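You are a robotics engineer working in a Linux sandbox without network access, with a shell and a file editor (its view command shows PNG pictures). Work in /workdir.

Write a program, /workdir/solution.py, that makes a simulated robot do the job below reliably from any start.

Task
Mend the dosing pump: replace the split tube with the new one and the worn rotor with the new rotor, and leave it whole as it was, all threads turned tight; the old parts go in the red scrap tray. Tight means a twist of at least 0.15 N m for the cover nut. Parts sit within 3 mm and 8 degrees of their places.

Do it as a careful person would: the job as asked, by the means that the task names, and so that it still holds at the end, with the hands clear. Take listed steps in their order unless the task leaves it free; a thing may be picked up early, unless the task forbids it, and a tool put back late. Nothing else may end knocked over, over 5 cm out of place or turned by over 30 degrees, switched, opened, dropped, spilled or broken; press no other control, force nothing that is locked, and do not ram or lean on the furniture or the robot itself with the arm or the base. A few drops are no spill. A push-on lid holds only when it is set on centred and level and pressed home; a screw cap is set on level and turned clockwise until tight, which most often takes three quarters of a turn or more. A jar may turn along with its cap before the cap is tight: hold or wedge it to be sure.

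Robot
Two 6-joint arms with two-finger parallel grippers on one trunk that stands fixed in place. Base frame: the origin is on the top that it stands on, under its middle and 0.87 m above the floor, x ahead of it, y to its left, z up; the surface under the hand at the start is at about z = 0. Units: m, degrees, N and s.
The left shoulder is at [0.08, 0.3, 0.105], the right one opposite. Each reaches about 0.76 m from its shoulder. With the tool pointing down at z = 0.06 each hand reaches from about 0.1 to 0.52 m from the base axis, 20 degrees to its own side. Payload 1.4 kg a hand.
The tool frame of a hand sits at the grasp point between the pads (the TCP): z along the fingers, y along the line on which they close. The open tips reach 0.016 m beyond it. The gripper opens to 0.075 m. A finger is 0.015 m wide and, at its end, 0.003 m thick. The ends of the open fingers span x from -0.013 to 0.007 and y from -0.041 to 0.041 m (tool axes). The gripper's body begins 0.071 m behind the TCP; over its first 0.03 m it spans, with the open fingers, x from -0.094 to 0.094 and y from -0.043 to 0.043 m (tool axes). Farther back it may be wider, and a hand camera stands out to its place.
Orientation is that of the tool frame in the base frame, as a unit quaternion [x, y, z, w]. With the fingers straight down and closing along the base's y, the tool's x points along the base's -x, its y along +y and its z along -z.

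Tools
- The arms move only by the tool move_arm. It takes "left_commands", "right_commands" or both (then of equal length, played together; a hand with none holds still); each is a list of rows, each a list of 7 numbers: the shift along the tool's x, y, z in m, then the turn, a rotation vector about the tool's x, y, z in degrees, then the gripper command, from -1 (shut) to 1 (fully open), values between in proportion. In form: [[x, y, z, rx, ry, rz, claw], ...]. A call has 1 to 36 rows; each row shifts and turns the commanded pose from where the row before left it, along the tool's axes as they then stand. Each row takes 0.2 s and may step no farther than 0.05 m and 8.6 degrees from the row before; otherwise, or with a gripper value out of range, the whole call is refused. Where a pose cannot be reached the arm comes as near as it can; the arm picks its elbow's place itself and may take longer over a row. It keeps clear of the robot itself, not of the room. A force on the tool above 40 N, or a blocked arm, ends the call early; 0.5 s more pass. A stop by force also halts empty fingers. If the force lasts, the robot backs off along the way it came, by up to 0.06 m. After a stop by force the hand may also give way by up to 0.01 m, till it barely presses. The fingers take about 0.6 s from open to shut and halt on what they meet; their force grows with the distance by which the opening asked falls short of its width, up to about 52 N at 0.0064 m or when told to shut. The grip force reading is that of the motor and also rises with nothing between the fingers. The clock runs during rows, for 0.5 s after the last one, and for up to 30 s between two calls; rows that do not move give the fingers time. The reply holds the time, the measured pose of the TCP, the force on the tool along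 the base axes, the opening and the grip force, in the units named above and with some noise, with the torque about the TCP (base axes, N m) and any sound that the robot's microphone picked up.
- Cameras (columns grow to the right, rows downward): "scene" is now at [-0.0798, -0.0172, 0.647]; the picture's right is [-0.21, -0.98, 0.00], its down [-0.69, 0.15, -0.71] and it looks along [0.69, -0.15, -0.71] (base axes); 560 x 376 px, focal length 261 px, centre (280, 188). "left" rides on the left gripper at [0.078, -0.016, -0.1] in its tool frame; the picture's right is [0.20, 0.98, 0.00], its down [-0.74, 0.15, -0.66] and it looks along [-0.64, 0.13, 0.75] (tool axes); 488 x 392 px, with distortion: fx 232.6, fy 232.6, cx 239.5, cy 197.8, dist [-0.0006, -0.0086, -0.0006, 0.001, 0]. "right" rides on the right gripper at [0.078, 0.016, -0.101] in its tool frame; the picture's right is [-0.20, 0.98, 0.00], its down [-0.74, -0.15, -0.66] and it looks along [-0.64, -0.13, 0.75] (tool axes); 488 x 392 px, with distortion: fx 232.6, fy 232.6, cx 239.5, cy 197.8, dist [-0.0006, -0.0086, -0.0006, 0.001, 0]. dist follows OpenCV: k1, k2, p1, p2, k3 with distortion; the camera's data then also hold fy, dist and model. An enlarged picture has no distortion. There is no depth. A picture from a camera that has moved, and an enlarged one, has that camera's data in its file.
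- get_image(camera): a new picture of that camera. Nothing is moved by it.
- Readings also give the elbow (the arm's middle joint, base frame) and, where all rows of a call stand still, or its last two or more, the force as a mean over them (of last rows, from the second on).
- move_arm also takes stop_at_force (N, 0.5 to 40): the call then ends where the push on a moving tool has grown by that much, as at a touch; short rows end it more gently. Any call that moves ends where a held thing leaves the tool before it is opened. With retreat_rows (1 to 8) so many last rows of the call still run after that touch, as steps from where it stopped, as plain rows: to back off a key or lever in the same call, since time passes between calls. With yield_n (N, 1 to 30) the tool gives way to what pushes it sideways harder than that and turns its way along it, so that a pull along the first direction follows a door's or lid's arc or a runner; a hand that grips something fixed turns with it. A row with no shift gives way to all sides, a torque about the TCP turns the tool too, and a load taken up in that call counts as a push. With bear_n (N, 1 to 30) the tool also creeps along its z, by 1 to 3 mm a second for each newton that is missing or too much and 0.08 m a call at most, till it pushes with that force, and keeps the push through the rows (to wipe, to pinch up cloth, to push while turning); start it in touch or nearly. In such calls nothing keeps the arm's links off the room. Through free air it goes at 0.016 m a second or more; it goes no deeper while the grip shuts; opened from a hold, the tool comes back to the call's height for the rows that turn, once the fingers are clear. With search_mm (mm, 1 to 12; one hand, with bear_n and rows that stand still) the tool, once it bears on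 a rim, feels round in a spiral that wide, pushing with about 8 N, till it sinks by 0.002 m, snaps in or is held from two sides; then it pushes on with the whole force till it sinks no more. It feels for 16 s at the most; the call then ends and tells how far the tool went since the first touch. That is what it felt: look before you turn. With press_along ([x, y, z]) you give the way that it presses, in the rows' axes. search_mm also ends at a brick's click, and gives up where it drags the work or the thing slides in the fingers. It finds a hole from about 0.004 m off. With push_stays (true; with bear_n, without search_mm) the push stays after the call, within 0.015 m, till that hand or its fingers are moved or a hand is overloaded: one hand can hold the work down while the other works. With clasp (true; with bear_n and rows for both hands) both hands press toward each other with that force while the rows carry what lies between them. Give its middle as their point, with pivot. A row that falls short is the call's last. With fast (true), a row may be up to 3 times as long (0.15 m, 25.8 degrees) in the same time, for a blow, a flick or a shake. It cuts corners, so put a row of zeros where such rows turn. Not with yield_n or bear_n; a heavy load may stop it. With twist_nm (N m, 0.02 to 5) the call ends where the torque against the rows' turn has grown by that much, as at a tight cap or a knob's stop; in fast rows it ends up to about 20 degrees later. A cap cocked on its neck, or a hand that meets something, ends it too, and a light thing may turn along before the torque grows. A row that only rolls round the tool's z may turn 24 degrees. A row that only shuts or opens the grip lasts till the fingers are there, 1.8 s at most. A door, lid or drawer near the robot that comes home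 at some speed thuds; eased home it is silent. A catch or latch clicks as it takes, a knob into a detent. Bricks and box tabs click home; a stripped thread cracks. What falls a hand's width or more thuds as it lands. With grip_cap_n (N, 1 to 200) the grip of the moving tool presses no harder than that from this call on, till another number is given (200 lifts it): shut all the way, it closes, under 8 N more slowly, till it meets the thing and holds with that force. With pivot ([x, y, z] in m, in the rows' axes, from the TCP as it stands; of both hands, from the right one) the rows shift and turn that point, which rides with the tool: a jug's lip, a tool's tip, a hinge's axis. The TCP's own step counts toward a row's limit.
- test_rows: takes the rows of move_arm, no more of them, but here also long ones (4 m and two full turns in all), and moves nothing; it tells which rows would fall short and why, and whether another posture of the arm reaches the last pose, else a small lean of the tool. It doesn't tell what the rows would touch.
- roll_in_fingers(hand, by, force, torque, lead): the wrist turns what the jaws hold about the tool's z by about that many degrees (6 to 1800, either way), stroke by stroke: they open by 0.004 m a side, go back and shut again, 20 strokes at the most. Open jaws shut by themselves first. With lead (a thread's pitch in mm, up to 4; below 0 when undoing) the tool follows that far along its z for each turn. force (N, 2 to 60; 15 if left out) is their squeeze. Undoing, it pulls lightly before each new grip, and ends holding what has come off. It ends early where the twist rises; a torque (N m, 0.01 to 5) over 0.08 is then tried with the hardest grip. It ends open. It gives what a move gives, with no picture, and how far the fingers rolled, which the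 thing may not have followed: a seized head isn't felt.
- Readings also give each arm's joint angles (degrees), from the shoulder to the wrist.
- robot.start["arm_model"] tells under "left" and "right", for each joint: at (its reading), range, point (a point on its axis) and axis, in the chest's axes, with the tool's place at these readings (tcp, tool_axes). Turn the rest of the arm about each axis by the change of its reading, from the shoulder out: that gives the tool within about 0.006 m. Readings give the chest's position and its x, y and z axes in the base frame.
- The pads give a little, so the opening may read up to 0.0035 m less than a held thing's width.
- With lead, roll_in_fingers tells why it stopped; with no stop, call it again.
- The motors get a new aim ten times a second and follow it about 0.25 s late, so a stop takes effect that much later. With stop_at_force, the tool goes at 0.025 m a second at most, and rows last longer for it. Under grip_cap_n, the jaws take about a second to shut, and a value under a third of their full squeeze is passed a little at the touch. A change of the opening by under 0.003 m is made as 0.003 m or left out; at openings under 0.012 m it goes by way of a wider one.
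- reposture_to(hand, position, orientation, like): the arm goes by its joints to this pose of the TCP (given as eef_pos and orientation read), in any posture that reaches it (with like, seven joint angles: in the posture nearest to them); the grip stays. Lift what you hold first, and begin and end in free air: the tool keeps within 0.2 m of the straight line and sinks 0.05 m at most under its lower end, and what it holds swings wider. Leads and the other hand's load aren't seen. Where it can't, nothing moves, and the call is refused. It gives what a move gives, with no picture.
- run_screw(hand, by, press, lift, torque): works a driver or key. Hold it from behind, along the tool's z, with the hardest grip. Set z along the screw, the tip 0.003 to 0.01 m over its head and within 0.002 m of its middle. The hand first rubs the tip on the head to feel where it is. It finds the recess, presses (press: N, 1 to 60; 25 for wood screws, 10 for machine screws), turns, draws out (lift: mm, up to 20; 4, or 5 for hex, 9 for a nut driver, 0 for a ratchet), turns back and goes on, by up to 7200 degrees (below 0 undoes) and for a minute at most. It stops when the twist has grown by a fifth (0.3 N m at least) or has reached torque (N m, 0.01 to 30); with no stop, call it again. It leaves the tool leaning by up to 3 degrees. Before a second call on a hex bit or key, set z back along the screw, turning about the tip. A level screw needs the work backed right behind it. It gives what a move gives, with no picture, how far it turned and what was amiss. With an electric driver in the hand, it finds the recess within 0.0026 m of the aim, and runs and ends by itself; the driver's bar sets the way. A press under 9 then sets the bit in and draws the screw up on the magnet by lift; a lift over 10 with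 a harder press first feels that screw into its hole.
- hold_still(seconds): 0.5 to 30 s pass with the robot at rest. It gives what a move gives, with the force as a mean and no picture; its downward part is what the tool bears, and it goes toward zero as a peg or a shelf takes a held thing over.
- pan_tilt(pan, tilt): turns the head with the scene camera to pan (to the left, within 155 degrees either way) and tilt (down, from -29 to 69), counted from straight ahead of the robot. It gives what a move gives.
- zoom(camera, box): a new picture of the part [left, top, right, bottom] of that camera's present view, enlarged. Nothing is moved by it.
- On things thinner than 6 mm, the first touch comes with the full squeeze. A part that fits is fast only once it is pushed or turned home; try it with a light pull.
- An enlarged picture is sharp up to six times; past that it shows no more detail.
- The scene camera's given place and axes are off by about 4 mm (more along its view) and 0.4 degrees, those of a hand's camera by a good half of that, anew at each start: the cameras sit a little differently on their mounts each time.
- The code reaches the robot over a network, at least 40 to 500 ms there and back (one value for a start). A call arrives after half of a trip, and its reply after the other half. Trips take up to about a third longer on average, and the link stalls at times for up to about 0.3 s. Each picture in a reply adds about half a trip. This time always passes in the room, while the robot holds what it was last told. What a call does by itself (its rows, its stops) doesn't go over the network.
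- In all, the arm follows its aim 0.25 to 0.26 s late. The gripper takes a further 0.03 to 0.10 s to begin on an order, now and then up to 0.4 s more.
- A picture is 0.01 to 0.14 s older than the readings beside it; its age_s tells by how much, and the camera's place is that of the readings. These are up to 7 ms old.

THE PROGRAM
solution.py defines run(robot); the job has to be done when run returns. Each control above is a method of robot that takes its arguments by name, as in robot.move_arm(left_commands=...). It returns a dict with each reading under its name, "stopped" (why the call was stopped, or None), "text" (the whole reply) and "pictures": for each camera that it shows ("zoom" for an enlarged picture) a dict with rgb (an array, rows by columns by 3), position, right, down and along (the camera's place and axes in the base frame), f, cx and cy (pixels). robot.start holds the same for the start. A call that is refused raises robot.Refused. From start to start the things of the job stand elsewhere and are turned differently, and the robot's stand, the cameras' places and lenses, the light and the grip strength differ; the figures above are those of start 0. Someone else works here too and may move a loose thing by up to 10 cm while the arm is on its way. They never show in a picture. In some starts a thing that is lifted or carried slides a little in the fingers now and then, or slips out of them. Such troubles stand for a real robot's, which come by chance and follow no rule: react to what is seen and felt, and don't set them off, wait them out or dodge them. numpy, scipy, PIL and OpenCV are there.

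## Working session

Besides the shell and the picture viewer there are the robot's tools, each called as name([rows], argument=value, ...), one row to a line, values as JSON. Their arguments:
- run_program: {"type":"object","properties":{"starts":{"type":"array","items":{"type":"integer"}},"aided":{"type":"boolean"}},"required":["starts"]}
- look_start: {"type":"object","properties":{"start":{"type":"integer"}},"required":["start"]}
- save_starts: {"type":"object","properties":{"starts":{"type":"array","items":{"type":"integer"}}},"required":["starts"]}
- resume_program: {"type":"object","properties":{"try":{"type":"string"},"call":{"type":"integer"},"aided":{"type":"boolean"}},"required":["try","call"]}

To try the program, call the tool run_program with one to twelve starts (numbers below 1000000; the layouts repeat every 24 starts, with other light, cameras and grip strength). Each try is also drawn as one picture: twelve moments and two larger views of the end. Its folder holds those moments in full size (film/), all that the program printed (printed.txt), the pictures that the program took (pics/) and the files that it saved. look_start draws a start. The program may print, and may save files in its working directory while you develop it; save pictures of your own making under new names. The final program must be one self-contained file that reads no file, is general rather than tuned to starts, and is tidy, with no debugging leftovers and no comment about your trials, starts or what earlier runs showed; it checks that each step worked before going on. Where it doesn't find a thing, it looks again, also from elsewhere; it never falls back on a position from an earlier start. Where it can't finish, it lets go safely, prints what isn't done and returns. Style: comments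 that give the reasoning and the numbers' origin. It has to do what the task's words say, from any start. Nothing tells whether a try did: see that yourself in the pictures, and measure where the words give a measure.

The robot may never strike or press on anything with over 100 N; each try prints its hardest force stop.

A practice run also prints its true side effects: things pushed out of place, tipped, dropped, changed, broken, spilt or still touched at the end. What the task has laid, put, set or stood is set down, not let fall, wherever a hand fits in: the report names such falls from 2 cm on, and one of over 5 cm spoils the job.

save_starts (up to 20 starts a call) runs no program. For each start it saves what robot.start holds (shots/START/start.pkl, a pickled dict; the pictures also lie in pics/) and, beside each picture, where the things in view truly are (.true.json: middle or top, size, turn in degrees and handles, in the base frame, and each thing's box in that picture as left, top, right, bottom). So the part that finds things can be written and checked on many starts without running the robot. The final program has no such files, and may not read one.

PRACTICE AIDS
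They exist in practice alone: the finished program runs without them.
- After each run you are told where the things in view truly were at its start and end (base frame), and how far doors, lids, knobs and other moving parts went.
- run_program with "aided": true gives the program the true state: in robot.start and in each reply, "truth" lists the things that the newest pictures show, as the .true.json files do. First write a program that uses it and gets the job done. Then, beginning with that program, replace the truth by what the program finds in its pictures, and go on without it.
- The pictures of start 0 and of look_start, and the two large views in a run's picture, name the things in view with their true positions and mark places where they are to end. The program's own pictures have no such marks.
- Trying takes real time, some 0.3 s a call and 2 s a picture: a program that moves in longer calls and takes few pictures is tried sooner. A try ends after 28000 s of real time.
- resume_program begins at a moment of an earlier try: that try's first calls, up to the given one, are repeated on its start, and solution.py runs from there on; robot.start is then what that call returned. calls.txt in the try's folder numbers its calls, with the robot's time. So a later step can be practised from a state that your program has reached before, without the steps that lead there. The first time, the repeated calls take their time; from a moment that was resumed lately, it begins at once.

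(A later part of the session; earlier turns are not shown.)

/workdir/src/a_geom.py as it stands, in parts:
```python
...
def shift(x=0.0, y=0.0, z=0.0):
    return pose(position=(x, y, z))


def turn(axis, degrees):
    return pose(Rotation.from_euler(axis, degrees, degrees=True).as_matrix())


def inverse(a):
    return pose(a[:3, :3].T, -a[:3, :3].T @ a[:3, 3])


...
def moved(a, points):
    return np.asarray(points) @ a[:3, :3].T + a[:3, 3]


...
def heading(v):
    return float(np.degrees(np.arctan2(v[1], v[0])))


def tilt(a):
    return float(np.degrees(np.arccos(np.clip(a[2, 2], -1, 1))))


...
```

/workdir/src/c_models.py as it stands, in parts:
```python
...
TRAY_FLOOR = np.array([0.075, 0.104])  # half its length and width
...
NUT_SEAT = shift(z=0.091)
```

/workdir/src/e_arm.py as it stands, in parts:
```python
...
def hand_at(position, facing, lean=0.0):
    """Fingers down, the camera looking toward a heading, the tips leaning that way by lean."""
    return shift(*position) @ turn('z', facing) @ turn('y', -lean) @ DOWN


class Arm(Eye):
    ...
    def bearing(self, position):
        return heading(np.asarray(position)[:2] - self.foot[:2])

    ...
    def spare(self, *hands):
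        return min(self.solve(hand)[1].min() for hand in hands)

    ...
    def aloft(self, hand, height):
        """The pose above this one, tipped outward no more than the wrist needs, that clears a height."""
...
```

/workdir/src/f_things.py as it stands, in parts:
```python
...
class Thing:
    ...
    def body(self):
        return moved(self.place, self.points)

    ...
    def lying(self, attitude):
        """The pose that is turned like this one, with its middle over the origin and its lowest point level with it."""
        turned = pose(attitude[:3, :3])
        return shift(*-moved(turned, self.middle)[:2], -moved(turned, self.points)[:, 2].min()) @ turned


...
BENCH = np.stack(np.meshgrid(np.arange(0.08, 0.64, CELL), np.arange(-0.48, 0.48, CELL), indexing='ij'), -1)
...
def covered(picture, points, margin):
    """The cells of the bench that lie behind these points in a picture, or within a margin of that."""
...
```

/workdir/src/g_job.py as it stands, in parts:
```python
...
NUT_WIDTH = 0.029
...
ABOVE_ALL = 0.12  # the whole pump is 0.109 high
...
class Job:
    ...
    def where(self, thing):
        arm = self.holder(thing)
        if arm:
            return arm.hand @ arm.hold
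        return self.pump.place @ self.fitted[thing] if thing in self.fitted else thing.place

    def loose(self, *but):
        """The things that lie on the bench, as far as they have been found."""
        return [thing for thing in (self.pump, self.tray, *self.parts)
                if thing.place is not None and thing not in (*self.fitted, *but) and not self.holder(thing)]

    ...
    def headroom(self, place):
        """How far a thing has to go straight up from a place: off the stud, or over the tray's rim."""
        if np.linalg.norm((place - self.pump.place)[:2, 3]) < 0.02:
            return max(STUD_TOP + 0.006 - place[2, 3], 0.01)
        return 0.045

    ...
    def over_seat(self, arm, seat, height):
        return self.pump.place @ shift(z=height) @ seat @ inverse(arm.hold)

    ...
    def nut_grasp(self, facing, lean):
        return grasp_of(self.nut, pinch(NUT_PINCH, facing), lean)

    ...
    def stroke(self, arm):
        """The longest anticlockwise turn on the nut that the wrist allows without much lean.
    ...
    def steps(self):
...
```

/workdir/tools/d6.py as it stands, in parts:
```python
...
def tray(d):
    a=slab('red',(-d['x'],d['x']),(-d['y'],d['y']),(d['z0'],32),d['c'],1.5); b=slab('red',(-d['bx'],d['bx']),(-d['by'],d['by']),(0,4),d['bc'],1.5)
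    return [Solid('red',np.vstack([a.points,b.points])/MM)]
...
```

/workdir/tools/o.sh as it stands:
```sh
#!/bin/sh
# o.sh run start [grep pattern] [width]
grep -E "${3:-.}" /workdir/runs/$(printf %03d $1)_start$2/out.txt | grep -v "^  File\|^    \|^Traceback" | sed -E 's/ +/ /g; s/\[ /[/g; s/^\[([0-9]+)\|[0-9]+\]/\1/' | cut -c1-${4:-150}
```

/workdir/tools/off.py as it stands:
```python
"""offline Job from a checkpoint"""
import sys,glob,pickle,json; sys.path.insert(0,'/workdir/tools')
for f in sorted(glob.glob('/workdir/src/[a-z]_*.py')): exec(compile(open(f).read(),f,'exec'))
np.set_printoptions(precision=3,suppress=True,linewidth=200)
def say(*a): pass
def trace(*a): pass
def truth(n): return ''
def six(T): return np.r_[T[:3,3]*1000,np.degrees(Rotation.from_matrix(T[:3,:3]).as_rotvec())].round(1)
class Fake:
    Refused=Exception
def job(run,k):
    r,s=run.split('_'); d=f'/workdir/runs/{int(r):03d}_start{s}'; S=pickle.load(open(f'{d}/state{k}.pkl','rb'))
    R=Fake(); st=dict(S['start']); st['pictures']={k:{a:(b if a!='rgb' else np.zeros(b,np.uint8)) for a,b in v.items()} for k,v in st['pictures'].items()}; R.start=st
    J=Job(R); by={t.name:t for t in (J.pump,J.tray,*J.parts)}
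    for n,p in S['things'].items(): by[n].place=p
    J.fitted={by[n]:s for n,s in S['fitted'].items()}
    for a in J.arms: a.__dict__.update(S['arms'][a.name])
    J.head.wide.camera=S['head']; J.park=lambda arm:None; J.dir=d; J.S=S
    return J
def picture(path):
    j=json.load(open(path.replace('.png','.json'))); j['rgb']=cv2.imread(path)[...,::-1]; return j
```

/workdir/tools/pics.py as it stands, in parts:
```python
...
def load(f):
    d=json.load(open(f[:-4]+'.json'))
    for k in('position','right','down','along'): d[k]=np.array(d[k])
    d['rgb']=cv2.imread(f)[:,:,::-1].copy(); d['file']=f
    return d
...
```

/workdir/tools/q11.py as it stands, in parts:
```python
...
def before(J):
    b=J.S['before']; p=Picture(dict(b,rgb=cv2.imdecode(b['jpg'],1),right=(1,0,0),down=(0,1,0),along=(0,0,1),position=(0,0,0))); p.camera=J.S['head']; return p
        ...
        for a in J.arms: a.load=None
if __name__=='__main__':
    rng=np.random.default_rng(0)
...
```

run_program(starts=[300,301,302,303,304,305,306,307,308,309,310,311], aided=true)

```text
start 300: the program ran to its end; ended at 644 s after 505 calls; force stops 0; side effects: none; picture: runs/041_start300/film.png
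truly, at the start (base frame, m): dosing pump middle [0.341, -0.055, 0.051], turned -113.0 degrees; new tube middle [0.325, 0.234, 0.021], turned -4.0 degrees; new rotor middle [0.23, 0.246, 0.016], turned 85.0 degrees; pump cover middle [0.35, -0.059, 0.069], turned -113.0 degrees; cover nut middle [0.346, -0.057, 0.1], turned -113.0 degrees; split tube middle [0.331, -0.051, 0.063], turned -113.0 degrees; worn rotor middle [0.346, -0.057, 0.058], turned -113.0 degrees; red scrap tray top [0.424, -0.285, 0.004], turned -72.0 degrees; scrap tray middle [0.424, -0.285, 0.016], turned -72.0 degrees; spares tray middle [0.349, 0.2, 0.006], turned -86.0 degrees; pump leaflet middle [0.701, -0.135, 0.133], turned -87.0 degrees
truly, at the end (base frame, m): dosing pump middle [0.341, -0.055, 0.051], turned -113.0 degrees; new tube middle [0.331, -0.05, 0.063], turned -113.0 degrees; new rotor middle [0.346, -0.057, 0.058], turned 67.0 degrees; pump cover middle [0.35, -0.059, 0.069], turned -113.0 degrees; cover nut middle [0.346, -0.057, 0.1], turned 29.0 degrees; split tube middle [0.412, -0.292, 0.021], turned 25.0 degrees; worn rotor middle [0.479, -0.265, 0.016], turned 115.0 degrees; red scrap tray top [0.424, -0.285, 0.004], turned -72.0 degrees; scrap tray middle [0.424, -0.285, 0.016], turned -72.0 degrees; spares tray middle [0.349, 0.2, 0.006], turned -86.0 degrees
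The pump is mended, and the old parts are in the scrap tray.

start 301: the program ran to its end; ended at 1093 s after 638 calls; force stops 0; side effects: none; picture: runs/041_start301/film.png
truly, at the start (base frame, m): dosing pump middle [0.398, -0.053, 0.051], turned -94.0 degrees; new tube middle [0.389, 0.175, 0.021], turned 113.0 degrees; new rotor middle [0.386, 0.292, 0.016], turned 158.0 degrees; pump cover middle [0.409, -0.054, 0.069], turned -94.0 degrees; cover nut middle [0.404, -0.054, 0.1], turned -94.0 degrees; split tube middle [0.388, -0.053, 0.063], turned -94.0 degrees; worn rotor middle [0.404, -0.054, 0.058], turned -94.0 degrees; red scrap tray top [0.433, -0.286, 0.004], turned -93.0 degrees; scrap tray middle [0.433, -0.286, 0.016], turned -93.0 degrees; spares tray middle [0.344, 0.215, 0.006], turned -94.0 degrees; pump leaflet middle [0.696, -0.006, 0.133], turned -100.0 degrees
truly, at the end (base frame, m): dosing pump middle [0.399, -0.053, 0.051], turned -94.0 degrees; new tube middle [0.388, -0.053, 0.063], turned -95.0 degrees; new rotor middle [0.405, -0.054, 0.058], turned 86.0 degrees; pump cover middle [0.409, -0.055, 0.069], turned -94.0 degrees; cover nut middle [0.405, -0.054, 0.1], turned 37.0 degrees; split tube middle [0.402, -0.287, 0.021], turned 83.0 degrees; worn rotor middle [0.495, -0.288, 0.016], turned 83.0 degrees; red scrap tray top [0.433, -0.286, 0.004], turned -93.0 degrees; scrap tray middle [0.433, -0.286, 0.016], turned -93.0 degrees; spares tray middle [0.344, 0.215, 0.006], turned -94.0 degrees
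The pump is mended, and the old parts are in the scrap tray.

start 302: the program ran to its end; ended at 702 s after 542 calls; force stops 0; side effects: none; picture: runs/041_start302/film.png
truly, at the start (base frame, m): dosing pump middle [0.283, 0.02, 0.051], turned -85.0 degrees; new tube middle [0.457, 0.213, 0.021], turned -88.0 degrees; new rotor middle [0.306, 0.237, 0.016], turned 116.0 degrees; pump cover middle [0.293, 0.021, 0.069], turned -85.0 degrees; cover nut middle [0.289, 0.02, 0.1], turned -85.0 degrees; split tube middle [0.272, 0.019, 0.063], turned -85.0 degrees; worn rotor middle [0.289, 0.02, 0.058], turned -85.0 degrees; red scrap tray top [0.387, -0.277, 0.004], turned -94.0 degrees; scrap tray middle [0.387, -0.277, 0.016], turned -94.0 degrees; spares tray middle [0.423, 0.26, 0.006], turned -86.0 degrees; pump leaflet middle [0.74, -0.047, 0.133], turned -87.0 degrees
truly, at the end (base frame, m): dosing pump middle [0.283, 0.02, 0.051], turned -85.0 degrees; new tube middle [0.273, 0.019, 0.063], turned -85.0 degrees; new rotor middle [0.289, 0.02, 0.058], turned 95.0 degrees; pump cover middle [0.293, 0.02, 0.069], turned -85.0 degrees; cover nut middle [0.289, 0.02, 0.1], turned -99.0 degrees; split tube middle [0.374, -0.28, 0.021], turned -119.0 degrees; worn rotor middle [0.452, -0.286, 0.016], turned 85.0 degrees; red scrap tray top [0.387, -0.277, 0.004], turned -94.0 degrees; scrap tray middle [0.387, -0.277, 0.016], turned -94.0 degrees; spares tray middle [0.423, 0.26, 0.006], turned -86.0 degrees
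The pump is mended, and the old parts are in the scrap tray.

start 303: the program ran to its end; ended at 874 s after 522 calls; force stops 0; side effects: none; picture: runs/041_start303/film.png
truly, at the start (base frame, m): dosing pump middle [0.338, -0.042, 0.051], turned -86.0 degrees; new tube middle [0.417, 0.171, 0.021], turned -104.0 degrees; new rotor middle [0.304, 0.262, 0.016], turned -139.0 degrees; pump cover middle [0.348, -0.041, 0.069], turned -86.0 degrees; cover nut middle [0.344, -0.041, 0.1], turned -86.0 degrees; split tube middle [0.327, -0.042, 0.063], turned -86.0 degrees; worn rotor middle [0.344, -0.041, 0.058], turned -86.0 degrees; red scrap tray top [0.366, -0.257, 0.004], turned -93.0 degrees; scrap tray middle [0.366, -0.257, 0.016], turned -93.0 degrees; spares tray middle [0.413, 0.218, 0.006], turned -93.0 degrees; pump leaflet middle [0.73, -0.068, 0.133], turned -100.0 degrees
truly, at the end (base frame, m): dosing pump middle [0.338, -0.041, 0.051], turned -86.0 degrees; new tube middle [0.327, -0.043, 0.063], turned -86.0 degrees; new rotor middle [0.344, -0.041, 0.058], turned 94.0 degrees; pump cover middle [0.348, -0.041, 0.069], turned -86.0 degrees; cover nut middle [0.344, -0.041, 0.1], turned -104.0 degrees; split tube middle [0.337, -0.259, 0.021], turned 91.0 degrees; worn rotor middle [0.425, -0.265, 0.016], turned 90.0 degrees; red scrap tray top [0.366, -0.257, 0.004], turned -93.0 degrees; scrap tray middle [0.366, -0.257, 0.016], turned -93.0 degrees; spares tray middle [0.413, 0.218, 0.006], turned -93.0 degrees
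The pump is mended, and the old parts are in the scrap tray.

start 304: the program ran to its end; ended at 698 s after 545 calls; force stops 0; side effects: none; picture: runs/041_start304/film.png
truly, at the start (base frame, m): dosing pump middle [0.329, 0.01, 0.051], turned -113.0 degrees; new tube middle [0.403, 0.332, 0.021], turned 103.0 degrees; new rotor middle [0.287, 0.237, 0.016], turned 77.0 degrees; pump cover middle [0.338, 0.006, 0.069], turned -113.0 degrees; cover nut middle [0.334, 0.008, 0.1], turned -113.0 degrees; split tube middle [0.319, 0.014, 0.063], turned -113.0 degrees; worn rotor middle [0.334, 0.008, 0.058], turned -113.0 degrees; red scrap tray top [0.378, -0.255, 0.004], turned -95.0 degrees; spares tray middle [0.369, 0.273, 0.006], turned -88.0 degrees; scrap tray middle [0.378, -0.255, 0.016], turned -95.0 degrees; pump leaflet middle [0.751, 0.143, 0.133], turned -93.0 degrees
truly, at the end (base frame, m): dosing pump middle [0.329, 0.01, 0.051], turned -113.0 degrees; new tube middle [0.319, 0.014, 0.063], turned -114.0 degrees; new rotor middle [0.334, 0.007, 0.058], turned -113.0 degrees; pump cover middle [0.339, 0.005, 0.069], turned -113.0 degrees; cover nut middle [0.334, 0.007, 0.1], turned 143.0 degrees; split tube middle [0.346, -0.252, 0.021], turned 93.0 degrees; worn rotor middle [0.438, -0.26, 0.016], turned 92.0 degrees; red scrap tray top [0.378, -0.255, 0.004], turned -95.0 degrees; spares tray middle [0.369, 0.273, 0.006], turned -88.0 degrees; scrap tray middle [0.378, -0.255, 0.016], turned -95.0 degrees
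The pump is mended, and the old parts are in the scrap tray.

start 305: the program ran to its end; ended at 773 s after 585 calls; force stops 0; side effects: none; picture: runs/041_start305/film.png
truly, at the start (base frame, m): dosing pump middle [0.277, -0.007, 0.051], turned -108.0 degrees; new tube middle [0.389, 0.222, 0.021], turned -172.0 degrees; new rotor middle [0.296, 0.238, 0.016], turned 129.0 degrees; pump cover middle [0.287, -0.01, 0.069], turned -108.0 degrees; cover nut middle [0.282, -0.009, 0.1], turned -108.0 degrees; split tube middle [0.267, -0.004, 0.063], turned -108.0 degrees; worn rotor middle [0.282, -0.009, 0.058], turned -108.0 degrees; red scrap tray top [0.417, -0.249, 0.004], turned -81.0 degrees; spares tray middle [0.352, 0.27, 0.006], turned -92.0 degrees; scrap tray middle [0.417, -0.249, 0.016], turned -81.0 degrees; pump leaflet middle [0.759, 0.133, 0.133], turned -95.0 degrees
truly, at the end (base frame, m): dosing pump middle [0.277, -0.007, 0.051], turned -108.0 degrees; new tube middle [0.267, -0.004, 0.063], turned -108.0 degrees; new rotor middle [0.282, -0.009, 0.058], turned 72.0 degrees; pump cover middle [0.287, -0.01, 0.069], turned -107.0 degrees; cover nut middle [0.283, -0.009, 0.1], turned -21.0 degrees; split tube middle [0.388, -0.26, 0.021], turned 110.0 degrees; worn rotor middle [0.473, -0.24, 0.016], turned 111.0 degrees; red scrap tray top [0.417, -0.249, 0.004], turned -81.0 degrees; spares tray middle [0.352, 0.27, 0.006], turned -92.0 degrees; scrap tray middle [0.417, -0.249, 0.016], turned -81.0 degrees
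The pump is mended, and the old parts are in the scrap tray.

start 306: the program ran to its end; ended at 831 s after 527 calls; force stops 0; side effects: none; picture: runs/041_start306/film.png
truly, at the start (base frame, m): dosing pump middle [0.207, -0.069, 0.051], turned -134.0 degrees; new tube middle [0.389, 0.286, 0.021], turned 78.0 degrees; new rotor middle [0.439, 0.152, 0.016], turned -45.0 degrees; pump cover middle [0.215, -0.077, 0.069], turned -134.0 degrees; cover nut middle [0.211, -0.074, 0.1], turned -134.0 degrees; split tube middle [0.2, -0.062, 0.063], turned -134.0 degrees; worn rotor middle [0.211, -0.074, 0.058], turned -134.0 degrees; red scrap tray top [0.466, -0.182, 0.004], turned -78.0 degrees; spares tray middle [0.388, 0.205, 0.006], turned -93.0 degrees; scrap tray middle [0.466, -0.182, 0.016], turned -78.0 degrees; pump leaflet middle [0.734, -0.069, 0.133], turned -90.0 degrees
truly, at the end (base frame, m): dosing pump middle [0.202, -0.067, 0.051], turned -139.0 degrees; new tube middle [0.195, -0.06, 0.063], turned -139.0 degrees; new rotor middle [0.206, -0.072, 0.058], turned -138.0 degrees; pump cover middle [0.208, -0.075, 0.069], turned -139.0 degrees; cover nut middle [0.205, -0.072, 0.1], turned 15.0 degrees; split tube middle [0.437, -0.192, 0.021], turned 88.0 degrees; worn rotor middle [0.525, -0.168, 0.016], turned 88.0 degrees; red scrap tray top [0.466, -0.182, 0.004], turned -78.0 degrees; spares tray middle [0.388, 0.205, 0.006], turned -93.0 degrees; scrap tray middle [0.466, -0.182, 0.016], turned -78.0 degrees
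The pump is mended, and the old parts are in the scrap tray.

start 307: the program ran to its end; ended at 902 s after 543 calls; force stops 0; side effects: none; picture: runs/041_start307/film.png
truly, at the start (base frame, m): dosing pump middle [0.261, 0.004, 0.051], turned -77.0 degrees; new tube middle [0.465, 0.261, 0.021], turned 70.0 degrees; new rotor middle [0.361, 0.268, 0.016], turned -106.0 degrees; pump cover middle [0.272, 0.006, 0.069], turned -77.0 degrees; cover nut middle [0.267, 0.005, 0.1], turned -77.0 degrees; split tube middle [0.251, 0.002, 0.063], turned -77.0 degrees; worn rotor middle [0.267, 0.005, 0.058], turned -77.0 degrees; red scrap tray top [0.427, -0.225, 0.004], turned -89.0 degrees; spares tray middle [0.447, 0.266, 0.006], turned -86.0 degrees; scrap tray middle [0.427, -0.225, 0.016], turned -89.0 degrees; pump leaflet middle [0.74, 0.131, 0.133], turned -90.0 degrees
truly, at the end (base frame, m): dosing pump middle [0.261, 0.004, 0.051], turned -77.0 degrees; new tube middle [0.252, 0.002, 0.063], turned -76.0 degrees; new rotor middle [0.267, 0.006, 0.058], turned 103.0 degrees; pump cover middle [0.271, 0.006, 0.069], turned -76.0 degrees; cover nut middle [0.267, 0.006, 0.1], turned -84.0 degrees; split tube middle [0.396, -0.232, 0.021], turned 105.0 degrees; worn rotor middle [0.488, -0.223, 0.016], turned 105.0 degrees; red scrap tray top [0.427, -0.225, 0.004], turned -89.0 degrees; scrap tray middle [0.427, -0.225, 0.016], turned -89.0 degrees; spares tray middle [0.447, 0.266, 0.006], turned -86.0 degrees
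The pump is mended, and the old parts are in the scrap tray.

start 308: the program ran to its end; ended at 733 s after 595 calls; force stops 0; side effects: none; picture: runs/041_start308/film.png
truly, at the start (base frame, m): dosing pump middle [0.412, -0.061, 0.051], turned -96.0 degrees; new tube middle [0.343, 0.244, 0.021], turned 3.0 degrees; new rotor middle [0.261, 0.202, 0.016], turned -136.0 degrees; pump cover middle [0.423, -0.063, 0.069], turned -96.0 degrees; cover nut middle [0.418, -0.062, 0.1], turned -96.0 degrees; split tube middle [0.402, -0.06, 0.063], turned -96.0 degrees; worn rotor middle [0.418, -0.062, 0.058], turned -96.0 degrees; red scrap tray top [0.355, -0.26, 0.004], turned -83.0 degrees; scrap tray middle [0.355, -0.26, 0.016], turned -83.0 degrees; spares tray middle [0.361, 0.206, 0.006], turned -85.0 degrees; pump leaflet middle [0.69, 0.052, 0.133], turned -99.0 degrees
truly, at the end (base frame, m): dosing pump middle [0.413, -0.062, 0.051], turned -96.0 degrees; new tube middle [0.403, -0.061, 0.063], turned -96.0 degrees; new rotor middle [0.419, -0.062, 0.058], turned -96.0 degrees; pump cover middle [0.422, -0.063, 0.069], turned -96.0 degrees; cover nut middle [0.419, -0.062, 0.1], turned 61.0 degrees; split tube middle [0.326, -0.264, 0.021], turned 92.0 degrees; worn rotor middle [0.418, -0.252, 0.016], turned 91.0 degrees; red scrap tray top [0.355, -0.26, 0.004], turned -83.0 degrees; scrap tray middle [0.355, -0.26, 0.016], turned -83.0 degrees; spares tray middle [0.361, 0.206, 0.006], turned -85.0 degrees
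The pump is mended, and the old parts are in the scrap tray.

start 309: the program ran to its end; ended at 759 s after 518 calls; force stops 0; side effects: none; picture: runs/041_start309/film.png
truly, at the start (base frame, m): dosing pump middle [0.304, -0.005, 0.051], turned -104.0 degrees; new tube middle [0.461, 0.247, 0.021], turned -3.0 degrees; new rotor middle [0.343, 0.225, 0.016], turned -161.0 degrees; pump cover middle [0.314, -0.007, 0.069], turned -104.0 degrees; cover nut middle [0.309, -0.006, 0.1], turned -104.0 degrees; split tube middle [0.294, -0.002, 0.063], turned -104.0 degrees; worn rotor middle [0.309, -0.006, 0.058], turned -104.0 degrees; red scrap tray top [0.431, -0.245, 0.004], turned -96.0 degrees; spares tray middle [0.419, 0.267, 0.006], turned -89.0 degrees; scrap tray middle [0.431, -0.245, 0.016], turned -96.0 degrees; pump leaflet middle [0.761, 0.107, 0.133], turned -75.0 degrees
truly, at the end (base frame, m): dosing pump middle [0.304, -0.005, 0.051], turned -104.0 degrees; new tube middle [0.294, -0.003, 0.063], turned -104.0 degrees; new rotor middle [0.31, -0.006, 0.058], turned 76.0 degrees; pump cover middle [0.314, -0.007, 0.069], turned -103.0 degrees; cover nut middle [0.309, -0.006, 0.1], turned -107.0 degrees; split tube middle [0.419, -0.245, 0.021], turned -19.0 degrees; worn rotor middle [0.492, -0.253, 0.016], turned -109.0 degrees; red scrap tray top [0.431, -0.245, 0.004], turned -96.0 degrees; spares tray middle [0.419, 0.267, 0.006], turned -89.0 degrees; scrap tray middle [0.431, -0.245, 0.016], turned -96.0 degrees
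The pump is mended, and the old parts are in the scrap tray.

start 310: the program ran to its end; ended at 881 s after 555 calls; force stops 0; side effects: none; picture: runs/041_start310/film.png
truly, at the start (base frame, m): dosing pump middle [0.303, -0.005, 0.051], turned -122.0 degrees; new tube middle [0.485, 0.319, 0.021], turned -123.0 degrees; new rotor middle [0.335, 0.308, 0.016], turned -95.0 degrees; pump cover middle [0.312, -0.01, 0.069], turned -122.0 degrees; cover nut middle [0.309, -0.008, 0.1], turned -122.0 degrees; split tube middle [0.295, 0.001, 0.063], turned -122.0 degrees; worn rotor middle [0.309, -0.008, 0.058], turned -122.0 degrees; red scrap tray top [0.367, -0.239, 0.004], turned -84.0 degrees; spares tray middle [0.454, 0.265, 0.006], turned -90.0 degrees; scrap tray middle [0.367, -0.239, 0.016], turned -84.0 degrees; pump leaflet middle [0.721, 0.128, 0.133], turned -93.0 degrees
truly, at the end (base frame, m): dosing pump middle [0.303, -0.005, 0.051], turned -122.0 degrees; new tube middle [0.295, 0.0, 0.063], turned -122.0 degrees; new rotor middle [0.309, -0.008, 0.058], turned -122.0 degrees; pump cover middle [0.313, -0.01, 0.069], turned -122.0 degrees; cover nut middle [0.308, -0.008, 0.1], turned 152.0 degrees; split tube middle [0.335, -0.244, 0.021], turned 94.0 degrees; worn rotor middle [0.428, -0.233, 0.016], turned 94.0 degrees; red scrap tray top [0.367, -0.239, 0.004], turned -84.0 degrees; scrap tray middle [0.367, -0.239, 0.016], turned -84.0 degrees; spares tray middle [0.454, 0.265, 0.006], turned -90.0 degrees
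The pump is mended, and the old parts are in the scrap tray.

start 311: the program ran to its end; ended at 665 s after 530 calls; force stops 0; side effects: none; picture: runs/041_start311/film.png
truly, at the start (base frame, m): dosing pump middle [0.261, -0.013, 0.051], turned -117.0 degrees; new tube middle [0.463, 0.315, 0.021], turned 86.0 degrees; new rotor middle [0.421, 0.234, 0.016], turned -180.0 degrees; pump cover middle [0.271, -0.018, 0.069], turned -117.0 degrees; cover nut middle [0.267, -0.016, 0.1], turned -117.0 degrees; split tube middle [0.252, -0.008, 0.063], turned -117.0 degrees; worn rotor middle [0.267, -0.016, 0.058], turned -117.0 degrees; red scrap tray top [0.378, -0.242, 0.004], turned -75.0 degrees; spares tray middle [0.416, 0.272, 0.006], turned -92.0 degrees; scrap tray middle [0.378, -0.242, 0.016], turned -75.0 degrees; pump leaflet middle [0.758, -0.089, 0.133], turned -84.0 degrees
truly, at the end (base frame, m): dosing pump middle [0.261, -0.013, 0.051], turned -117.0 degrees; new tube middle [0.253, -0.008, 0.063], turned -117.0 degrees; new rotor middle [0.267, -0.016, 0.058], turned 63.0 degrees; pump cover middle [0.271, -0.017, 0.069], turned -117.0 degrees; cover nut middle [0.267, -0.016, 0.1], turned 118.0 degrees; split tube middle [0.346, -0.25, 0.021], turned 108.0 degrees; worn rotor middle [0.438, -0.23, 0.016], turned 108.0 degrees; red scrap tray top [0.378, -0.242, 0.004], turned -75.0 degrees; spares tray middle [0.416, 0.272, 0.006], turned -92.0 degrees; scrap tray middle [0.378, -0.242, 0.016], turned -75.0 degrees
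The pump is mended, and the old parts are in the scrap tray.
```

```bash
cd /workdir; python3 tools/sum.py 41; python3 tools/q26.py 041
```

```text
300 | catches  | low  | stops 1 cinch 5 0.50
301 | catches nut>6:11 | low  | stops 1 cinch 7 0.53
      via tube
      via tube
302 | catches cover>0:4 | low  | stops 1 cinch 6 0.56
303 | catches  | low  | stops 1 cinch 6 0.54
      530 seated new rotor 2. 1.5 -2.2 2.6 -1.7 -0.3
304 | catches nut>6:12 | low  | stops 1 cinch 3 0.50
305 | catches nut>6:5 | low {'sight cover nut': 0.16} | stops 2 cinch 5 0.47
      498 MISSED cover nut sight < reach_round < move ([0.192, -0.268, 0.009], -21.0, 0)
      via nut
306 | catches  | low  | stops 1 cinch 8 0.57
      593 call 409 move_arm STOP stopped in row 8 (right hand): the held thing left the tool; the commanded pose is now 
      593 LOST cover nut ([0.199, -0.251, 0.009], 34.0, 0)
      593 MISSED cover nut check_load < take < move ([0.199, -0.251, 0.009], 34.0, 0)
307 | catches  | low  | stops 1 cinch 7 0.50
308 | catches  | low  | stops 1 cinch 14 0.48
      340 call 263 move_arm left hand out of reach, approached as far as the arm can: row 17 (row 17: joint 4 at its end
      340 call 264 move_arm left hand out of reach, approached as far as the arm can: row 1 (row 1: joint 4 at its end (
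      344 call 270 move_arm left hand out of reach, approached as far as the arm can: row 1 (row 1: joint 4 at its end (
      345 call 271 move_arm left hand out of reach, approached as far as the arm can: row 1 (row 1: joint 4 at its end (
      346 call 272 move_arm left hand out of reach, approached as far as the arm can: row 1 (row 1: joint 4 at its end (
      347 call 273 move_arm left hand out of reach, approached as far as the arm can: row 1 (row 1: joint 4 at its end (
      348 call 276 move_arm left hand out of reach, approached as far as the arm can: row 1 (row 1: joint 4 at its end (
309 | catches  | low  | stops 1 cinch 4 0.51
310 | catches  | low  | stops 1 cinch 6 0.54
311 | catches  | low  | stops 1 cinch 7 0.48
      426 SLID pump cover 0.1 3.5 0.3 0.1 -0.7 0.1
      430 SLID pump cover -0.3 1. 0.9 3.7 0.7 0.7
```

```bash
cd /workdir; tools/o.sh 41 308 . 200 | awk '$1>=325 && $1<=372' | cut -c1-210 | head -50; tools/o.sh 41 301 "plan|STEP" ; tools/o.sh 41 303 "seated" 220
```

```text
327 #39 look 0.89
327 sight new tube 0.8932 [-0.1 -1.4 0.3 -0. -0. -0.1]
331 #40 look 0.85
331 sight new tube 0.8473 [0.1 0. 0.3 -0. 0.1 0.1]
335 lifted new tube -0.0019 0.0251 ([0.342, 0.244, 0.064], 3.0, 0)
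340 call 263 move_arm left hand out of reach, approached as far as the arm can: row 17 (row 17: joint 4 at its end (1 is at the shoulder); short by 0.003 m and 2.0 degrees)
340 call 264 move_arm left hand out of reach, approached as far as the arm can: row 1 (row 1: joint 4 at its end (1 is at the shoulder); short by 0.003 m and 1.0 degrees)
343 #41 look 0.88
343 pump 0.8793 [0. 1.2 3.3 1.1 0.4 0. ]
343 #42 look 0.76
343 load new tube 0.7574 [0.2 -1. -0.2 -0. -0.1 -0.1]
343 line up 0.0604 [-2.6 -1.1 55. -0.6 -1. 0.2]
344 call 270 move_arm left hand out of reach, approached as far as the arm can: row 1 (row 1: joint 4 at its end (1 is at the shoulder); short by 0.005 m and 1.0 degrees)
345 call 271 move_arm left hand out of reach, approached as far as the arm can: row 1 (row 1: joint 4 at its end (1 is at the shoulder); short by 0.004 m and 1.0 degrees)
346 call 272 move_arm left hand out of reach, approached as far as the arm can: row 1 (row 1: joint 4 at its end (1 is at the shoulder); short by 0.003 m and 1.0 degrees)
347 call 273 move_arm left hand out of reach, approached as far as the arm can: row 1 (row 1: joint 4 at its end (1 is at the shoulder); short by 0.003 m and 1.0 degrees)
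347 #43 look 0.88
347 pump 0.8767 [0.2 0.3 -0.3 -0. -0.1 0. ]
347 #44 look 0.79
347 load new tube 0.7851 [0. -0. 0. 0. 0. 0.]
347 line up 0.0604 [-1.2 -2. 58. 0. -0.6 -0.1]
348 call 276 move_arm left hand out of reach, approached as far as the arm can: row 1 (row 1: joint 4 at its end (1 is at the shoulder); short by 0.003 m and 1.0 degrees)
351 #45 look 0.87
351 pump 0.8722 [-0.3 0.2 -0.2 0. 0.1 0. ]
351 #46 look 0.8
351 load new tube 0.7965 [-0. 0. -0. 0. 0. 0.]
351 line up 0.0604 [-1. -1.6 57.7 0.4 -0.3 -0.2]
352 call 282 move_arm left hand out of reach, approached as far as the arm can: row 1 (row 1: joint 4 at its end (1 is at the shoulder); short by 0.004 m and 1.0 degrees)
353 call 283 move_arm left hand out of reach, approached as far as the arm can: row 1 (row 1: joint 4 at its end (1 is at the shoulder); short by 0.004 m and 1.0 degrees)
354 call 284 move_arm left hand out of reach, approached as far as the arm can: row 1 (row 1: joint 4 at its end (1 is at the shoulder); short by 0.003 m and 1.0 degrees)
355 call 285 move_arm left hand out of reach, approached as far as the arm can: row 1 (row 1: joint 4 at its end (1 is at the shoulder); short by 0.003 m and 1.0 degrees)
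355 #47 look 0.87
355 pump 0.8689 [-0.2 0.1 0.2 -0.1 -0.1 -0. ]
355 #48 look 0.82
355 load new tube 0.8238 [-0. -0. 0. -0. -0. 0.]
355 line up 0.0604 [-1. -1.8 58.7 0.5 -0.4 -0.2]
357 call 288 move_arm left hand out of reach, approached as far as the arm can: row 1 (row 1: joint 4 at its end (1 is at the shoulder); short by 0.003 m and 1.0 degrees)
358 call 290 move_arm left hand out of reach, approached as far as the arm can: row 1 (row 1: joint 4 at its end (1 is at the shoulder); short by 0.006 m and 1.0 degrees)
359 call 291 move_arm left hand out of reach, approached as far as the arm can: row 1 (row 1: joint 4 at its end (1 is at the shoulder); short by 0.004 m and 0.0 degrees)
361 #49 look 0.79
361 pump 0.7854 [-0.1 0.6 0.1 -0.2 -0.1 0.1]
361 #50 look 0.88
361 load new tube 0.8848 [0. -0. 0.1 0. 0. 0. ]
361 line up 0.019 [-0.9 -0.6 14.1 0.6 -0.1 -0.2]
366 sink 0 [-0.9 0.2 14.2 -0.2 -0. -0.1] [-0.47 -0.95]
367 sink 0 [-0. 0.6 10.9 -0.2 -0. -0.1] [-1.23 -0.97]
367 sunk 0.01 0
367 #51 look 0.83
367 pump 0.8314 [-0.1 -0.2 -0. -0.1 0.1 -0.1]
367 #52 look 0.89
0 === STEP 0 look over the bench after call 0
9 === STEP 1 take the nut off after call 14
225 plan cover nut right -146 12 12 0.029 [300. -170. 0. -0. -0. -94.7] True
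246 === STEP 2 take the cover off after call 142
254 plan pump cover right 90 12 12 0.038 [233. -97.2 0. -0. -0. -94.4] True
303 === STEP 3 scrap the worn rotor after call 174
303 plan worn rotor right -180 6 6 0.02 [489.1 -290.8 6.4 -0.1 -0.2 83. ] True
361 === STEP 4 scrap the split tube after call 211
361 plan split tube right -180 6 7 0.011 [393.6 -296.8 4.2 -1.4 0.8 82.9] True
410 === STEP 5 fit the new tube after call 238
417 plan new tube left -180 0 0 0.011 [372.9 174.6 0. 0. 0. 83. ] False
492 plan new tube left 0 0 0 0.011 [402.1 197.1 0. 0. 0. -6.9] False
545 plan new tube left 0 23 24 0.011 [401.7 -57. 48.3 0.1 0. -94.4] True
631 === STEP 6 fit the new rotor after call 371
631 plan new rotor left -180 30 30 0.02 [401.7 -57. 48.3 0. -0.1 85.6] True
709 === STEP 7 put the cover on after call 427
709 plan pump cover right 90 13 12 0.038 [401.7 -57. 48.3 0.1 0. -94.4] True
812 === STEP 8 put the nut on after call 498
812 plan cover nut right 36 8 8 0.029 [401.6 -57.1 93.3 0.1 0. -84.4] True
895 === STEP 9 tighten the nut after call 550
452 seated new tube 0.926 [0.5 -0. -0.5 0.1 0.2 -0. ] ([0.327, -0.043, 0.063], -86.0, 0) ([0.338, -0.041, 0.051], -86.0, 0)
530 seated new rotor 0.7944 [2. 1.5 -2.2 2.6 -1.7 -0.3] ([0.344, -0.041, 0.058], 94.0, 0) ([0.338, -0.041, 0.051], -86.0, 0)
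617 seated pump cover 0.8943 [0. -0. -0.3 -0. -0.1 0. ] ([0.348, -0.041, 0.069], -86.0, 0) ([0.338, -0.041, 0.051], -86.0, 0)
866 seated cover nut 0.7357 [-0.8 0.1 0.2 -0. -0.4 0.1] ([0.344, -0.041, 0.1], -104.0, 0) ([0.338, -0.041, 0.051], -86.0, 0)
```

```bash
cd /workdir/tools; cat > q32.py <<'E'
"""the planner on made-up layouts, with ideal motion"""
from off import *
import off,time
from q11 import before
from scipy.spatial.transform import Rotation as Rot
def rect(place,hx,hy,h=0): return moved(place,np.array([(x,y,z) for x in(-hx,hx) for y in(-hy,hy) for z in (0,h)]))
def apart2(a,b,m):
    ha,hb=(cv2.convexHull((p[:,:2]*1000).astype(np.float32)) for p in (a,b))
    if cv2.intersectConvexConvex(ha,hb)[0]>0: return False
    return max(max(cv2.pointPolygonTest(ha,tuple(map(float,p[0])),True) for p in hb),max(cv2.pointPolygonTest(hb,tuple(map(float,p[0])),True) for p in ha))<-m*1000
def layout(J,rng):
    U=rng.uniform
    while True:
        J.pump.place=shift(U(0.2,0.44),U(-0.09,0.04),0.002)@turn('z',U(-136,-50))
        J.tray.place=shift(U(0.33,0.5),U(-0.33,-0.15),0.002)@turn('z',U(-110,-65)+90)
        sp=shift(U(0.29,0.47),U(0.18,0.28),0.004)@turn('z',U(-10,10))
        J.new_tube.place=shift(U(-0.09,0.09),U(-0.07,0.07))@shift(*sp[:3,3])@J.new_tube.lying(turn('z',U(0,360)))
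        J.new_rotor.place=shift(U(-0.12,0.12),U(-0.1,0.1))@shift(*sp[:3,3])@J.new_rotor.lying(turn('z',U(0,360)))
        S=rect(sp,0.14,0.115,0.012)
        if apart2(J.pump.body(),J.tray.body(),0.02) and apart2(J.pump.body(),S,0.02) and apart2(J.new_tube.body(),J.new_rotor.body(),0.02): return sp
def one(seed):
    rng=np.random.default_rng(seed); J=job('41_%d'%(300+seed%12),2); pic=before(J); t0=time.time()
    J.fitted={t:t.seat for t in (J.old_tube,J.old_rotor,J.cover,J.nut)}
    for t in J.fitted: t.place=None
    sp=layout(J,rng); edge=min(rng.uniform(0.17,0.23),J.pump.body()[:,0].min()-0.01)
    def bare(picture):
        b=np.uint8((BENCH[...,0]>edge)&(BENCH[...,0]<0.62)&(np.abs(BENCH[...,1])<0.36))
        for o in J.loose(): b&=1-covered(picture,o.body(),0.003)
        b&=1-(covered(picture,rect(sp,0.14,0.115),0.003)-covered(picture,rect(sp,0.125,0.1),0.003))
        return b
    off.bare_bench=bare; J.head.photo=lambda *a:pic; J.latest=pic; log=[]
    def reach(arm,thing,grasp,width): arm.aloft(arm.aloft(shift(z=max(0.045,J.headroom(J.where(thing))))@J.where(thing)@grasp,0),ABOVE_ALL)
    def take(arm,thing,grasp,width):
        thing.place=J.where(thing); J.fitted.pop(thing,None); arm.load,arm.hold,arm.bite=thing,inverse(grasp),width; log.append('%s%d/%d'%(arm.name[0],width*1000,round(180-tilt(thing.place@grasp))))
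    def put(arm,goal,base=None): arm.aloft(shift(z=0.045)@goal@inverse(arm.hold),0.112); arm.load.place=goal; arm.load=None
    def insert(arm,goal): arm.aloft(shift(z=J.headroom(goal))@goal@inverse(arm.hold),0.112); J.fitted[arm.load]=inverse(J.pump.place)@goal; arm.load=None
    def thread(arm):
        ok=lambda seat:arm.spare(J.over_seat(arm,seat,0.001),J.over_seat(arm,seat,0.017))>3
        n=max(len(list(a)) for r,a in groupby([NUT_SEAT@turn('z',-y) for y in range(0,720,8)],ok) if r); log.append('arc%d'%(8*n-8)); arm.load=None; J.fitted[J.nut]=NUT_SEAT
    def unscrew(arm):
        lean,first,last=J.stroke(arm); log.append('stroke %d/%d'%(last-first,lean)); reach(arm,J.nut,J.nut_grasp((first+last)/2,lean),0)
        arm.aloft(arm.aloft(hand_at(J.pump.place[:3,3],arm.bearing(J.pump.place[:3,3])),0.14),0.135)
        take(arm,J.nut,J.nut_grasp(last,lean),NUT_WIDTH); log.pop(); arm.aloft(shift(z=0.014)@J.nut.place@J.nut_grasp(last,lean),0.112)
    J.reach_round,J.take,J.set_down,J.insert,J.start_thread,J.unscrew=reach,take,put,insert,thread,unscrew
    J.where=lambda thing:(thing.place if thing not in J.fitted else J.pump.place@J.fitted[thing])
    bad=''
    for k,(name,step) in list(enumerate(J.steps()))[1:9]:
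        log.append('|')
        try: step()
        except Exception as e: bad='%d %r'%(k,e); break
    P=lambda t:'%.2f,%.2f,%d'%(*t[:2,3],heading(t[:3,0]))
    return '%s %d pump %s tray %s: %s %s (%ds)'%('BAD' if bad else 'ok ',seed,P(J.pump.place),P(J.tray.place),' '.join(log),bad,time.time()-t0)
if __name__=='__main__':
    from multiprocessing import Pool
    seeds=range(int(sys.argv[1]),int(sys.argv[2])) if len(sys.argv)==3 else map(int,sys.argv[2:]) if sys.argv[1]=='-' else None
    for o in Pool(2).imap(one,seeds): print(o,flush=True)
E
python3 - <<'E'
import sys; sys.path.insert(0,'/workdir/tools')
from off import *
J=job('41_300',2); print(six(J.pump.place),six(J.tray.place),six(J.new_tube.place),six(J.new_rotor.place), TRAY_FLOOR)
E
OMP_NUM_THREADS=1 timeout 500 python3 q32.py 0 12
```

```text
[ 343.6  -58.    -1.2   -0.2   -0.2 -113.1] [ 416.4 -284.1    0.1    0.3   -0.2  108.5] [326.3 248.1   0.7  -0.1   0.3  -4.2] [230.3 244.    1.8  -0.    0.   84.9] [0.075 0.104]
ok  0 pump 0.24,0.02,-89 tray 0.38,-0.25,-18: | stroke 216/4 | l38/0 | r20/6 | r11/0 | l11/0 | l20/0 | l38/0 | r29/4 arc232  (10s)
ok  1 pump 0.21,-0.00,-56 tray 0.47,-0.17,9: | stroke 216/0 | r38/0 | r20/0 | r11/0 | l26/0 | l20/0 | r38/0 | r29/0 arc240  (8s)
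ok  2 pump 0.35,0.04,-77 tray 0.40,-0.30,-4: | stroke 144/20 | l38/18 | r20/12 | r11/12 | l26/0 | l20/6 | r38/18 | r29/20 arc144  (12s)
ok  3 pump 0.29,-0.08,-79 tray 0.49,-0.29,8: | stroke 216/0 | r38/0 | r20/0 | r11/0 | l11/0 l11/12 | l20/12 | r38/0 | r29/0 arc232  (26s)
ok  4 pump 0.29,0.04,-56 tray 0.36,-0.22,11: | stroke 192/8 | l38/18 | l20/30 | r11/0 | l26/0 | l51/24 l20/24 | l38/18 | r29/8 arc208  (17s)
ok  5 pump 0.25,-0.01,-59 tray 0.39,-0.26,-1: | stroke 192/4 | r38/12 | r20/0 | r11/0 | l26/6 | l20/6 | r38/12 | r29/4 arc224  (7s)
ok  6 pump 0.34,-0.05,-100 tray 0.48,-0.25,4: | stroke 216/4 | r38/12 | r20/6 | r26/0 | l11/12 | l20/18 | r38/12 | r29/4 arc232  (9s)
ok  7 pump 0.20,-0.01,-67 tray 0.42,-0.20,-9: | stroke 216/0 | r38/0 | r20/0 | r11/0 | l26/0 | l20/0 | r38/0 | r29/0 arc232  (7s)
ok  8 pump 0.35,-0.06,-124 tray 0.39,-0.31,-3: | stroke 216/4 | r38/12 | r20/6 | r26/0 | l11/18 | l51/0 r20/24 | r38/12 | r29/4 arc232  (22s)
ok  9 pump 0.29,-0.01,-94 tray 0.46,-0.29,-17: | stroke 216/4 | r38/6 | r20/6 | r26/0 | l26/6 | l20/6 | r38/6 | r29/4 arc232  (8s)
ok  10 pump 0.24,-0.06,-61 tray 0.43,-0.28,-13: | stroke 216/0 | r38/0 | r20/0 | r11/0 | l11/12 | l20/6 | r38/0 | r29/0 arc240  (8s)
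ok  11 pump 0.39,-0.00,-91 tray 0.47,-0.23,24: | stroke 128/24 | r38/18 | r20/18 | r11/18 | l11/12 | l20/18 | r38/18 | r29/24 arc120  (8s)
```

```bash
cd /workdir/tools; sed -i "s/U(-110,-65)+90/U(-110,-65)/" q32.py; sed -i 's/for _ in range(3):\n            aims/XX/' ../src/g_job.py; OMP_NUM_THREADS=1 nohup python3 q32.py 0 300 > ../tmp/q32.txt 2>&1 &
sleep 570; wc -l /workdir/tmp/q32.txt; grep -v "^ok" /workdir/tmp/q32.txt
```

```text
84 /workdir/tmp/q32.txt
BAD 38 pump 0.39,-0.05,-125 tray 0.38,-0.31,-85: | stroke 192/8 | r38/12 | r20/6 | r26/0 | l11/24 l26/12 | 6 Trouble('the new rotor is out of reach') (26s)
BAD 77 pump 0.39,-0.08,-111 tray 0.38,-0.31,-66: | stroke 152/24 | r38/12 | r20/12 | r11/12 | l11/0 l26/18 | 6 Trouble('the new rotor is out of reach') (28s)
BAD 80 pump 0.39,0.00,-119 tray 0.36,-0.29,-109: | stroke 136/20 | r38/18 | r20/12 | r11/12 | l11/18 | 6 Trouble('the new rotor is out of reach') (17s)
```

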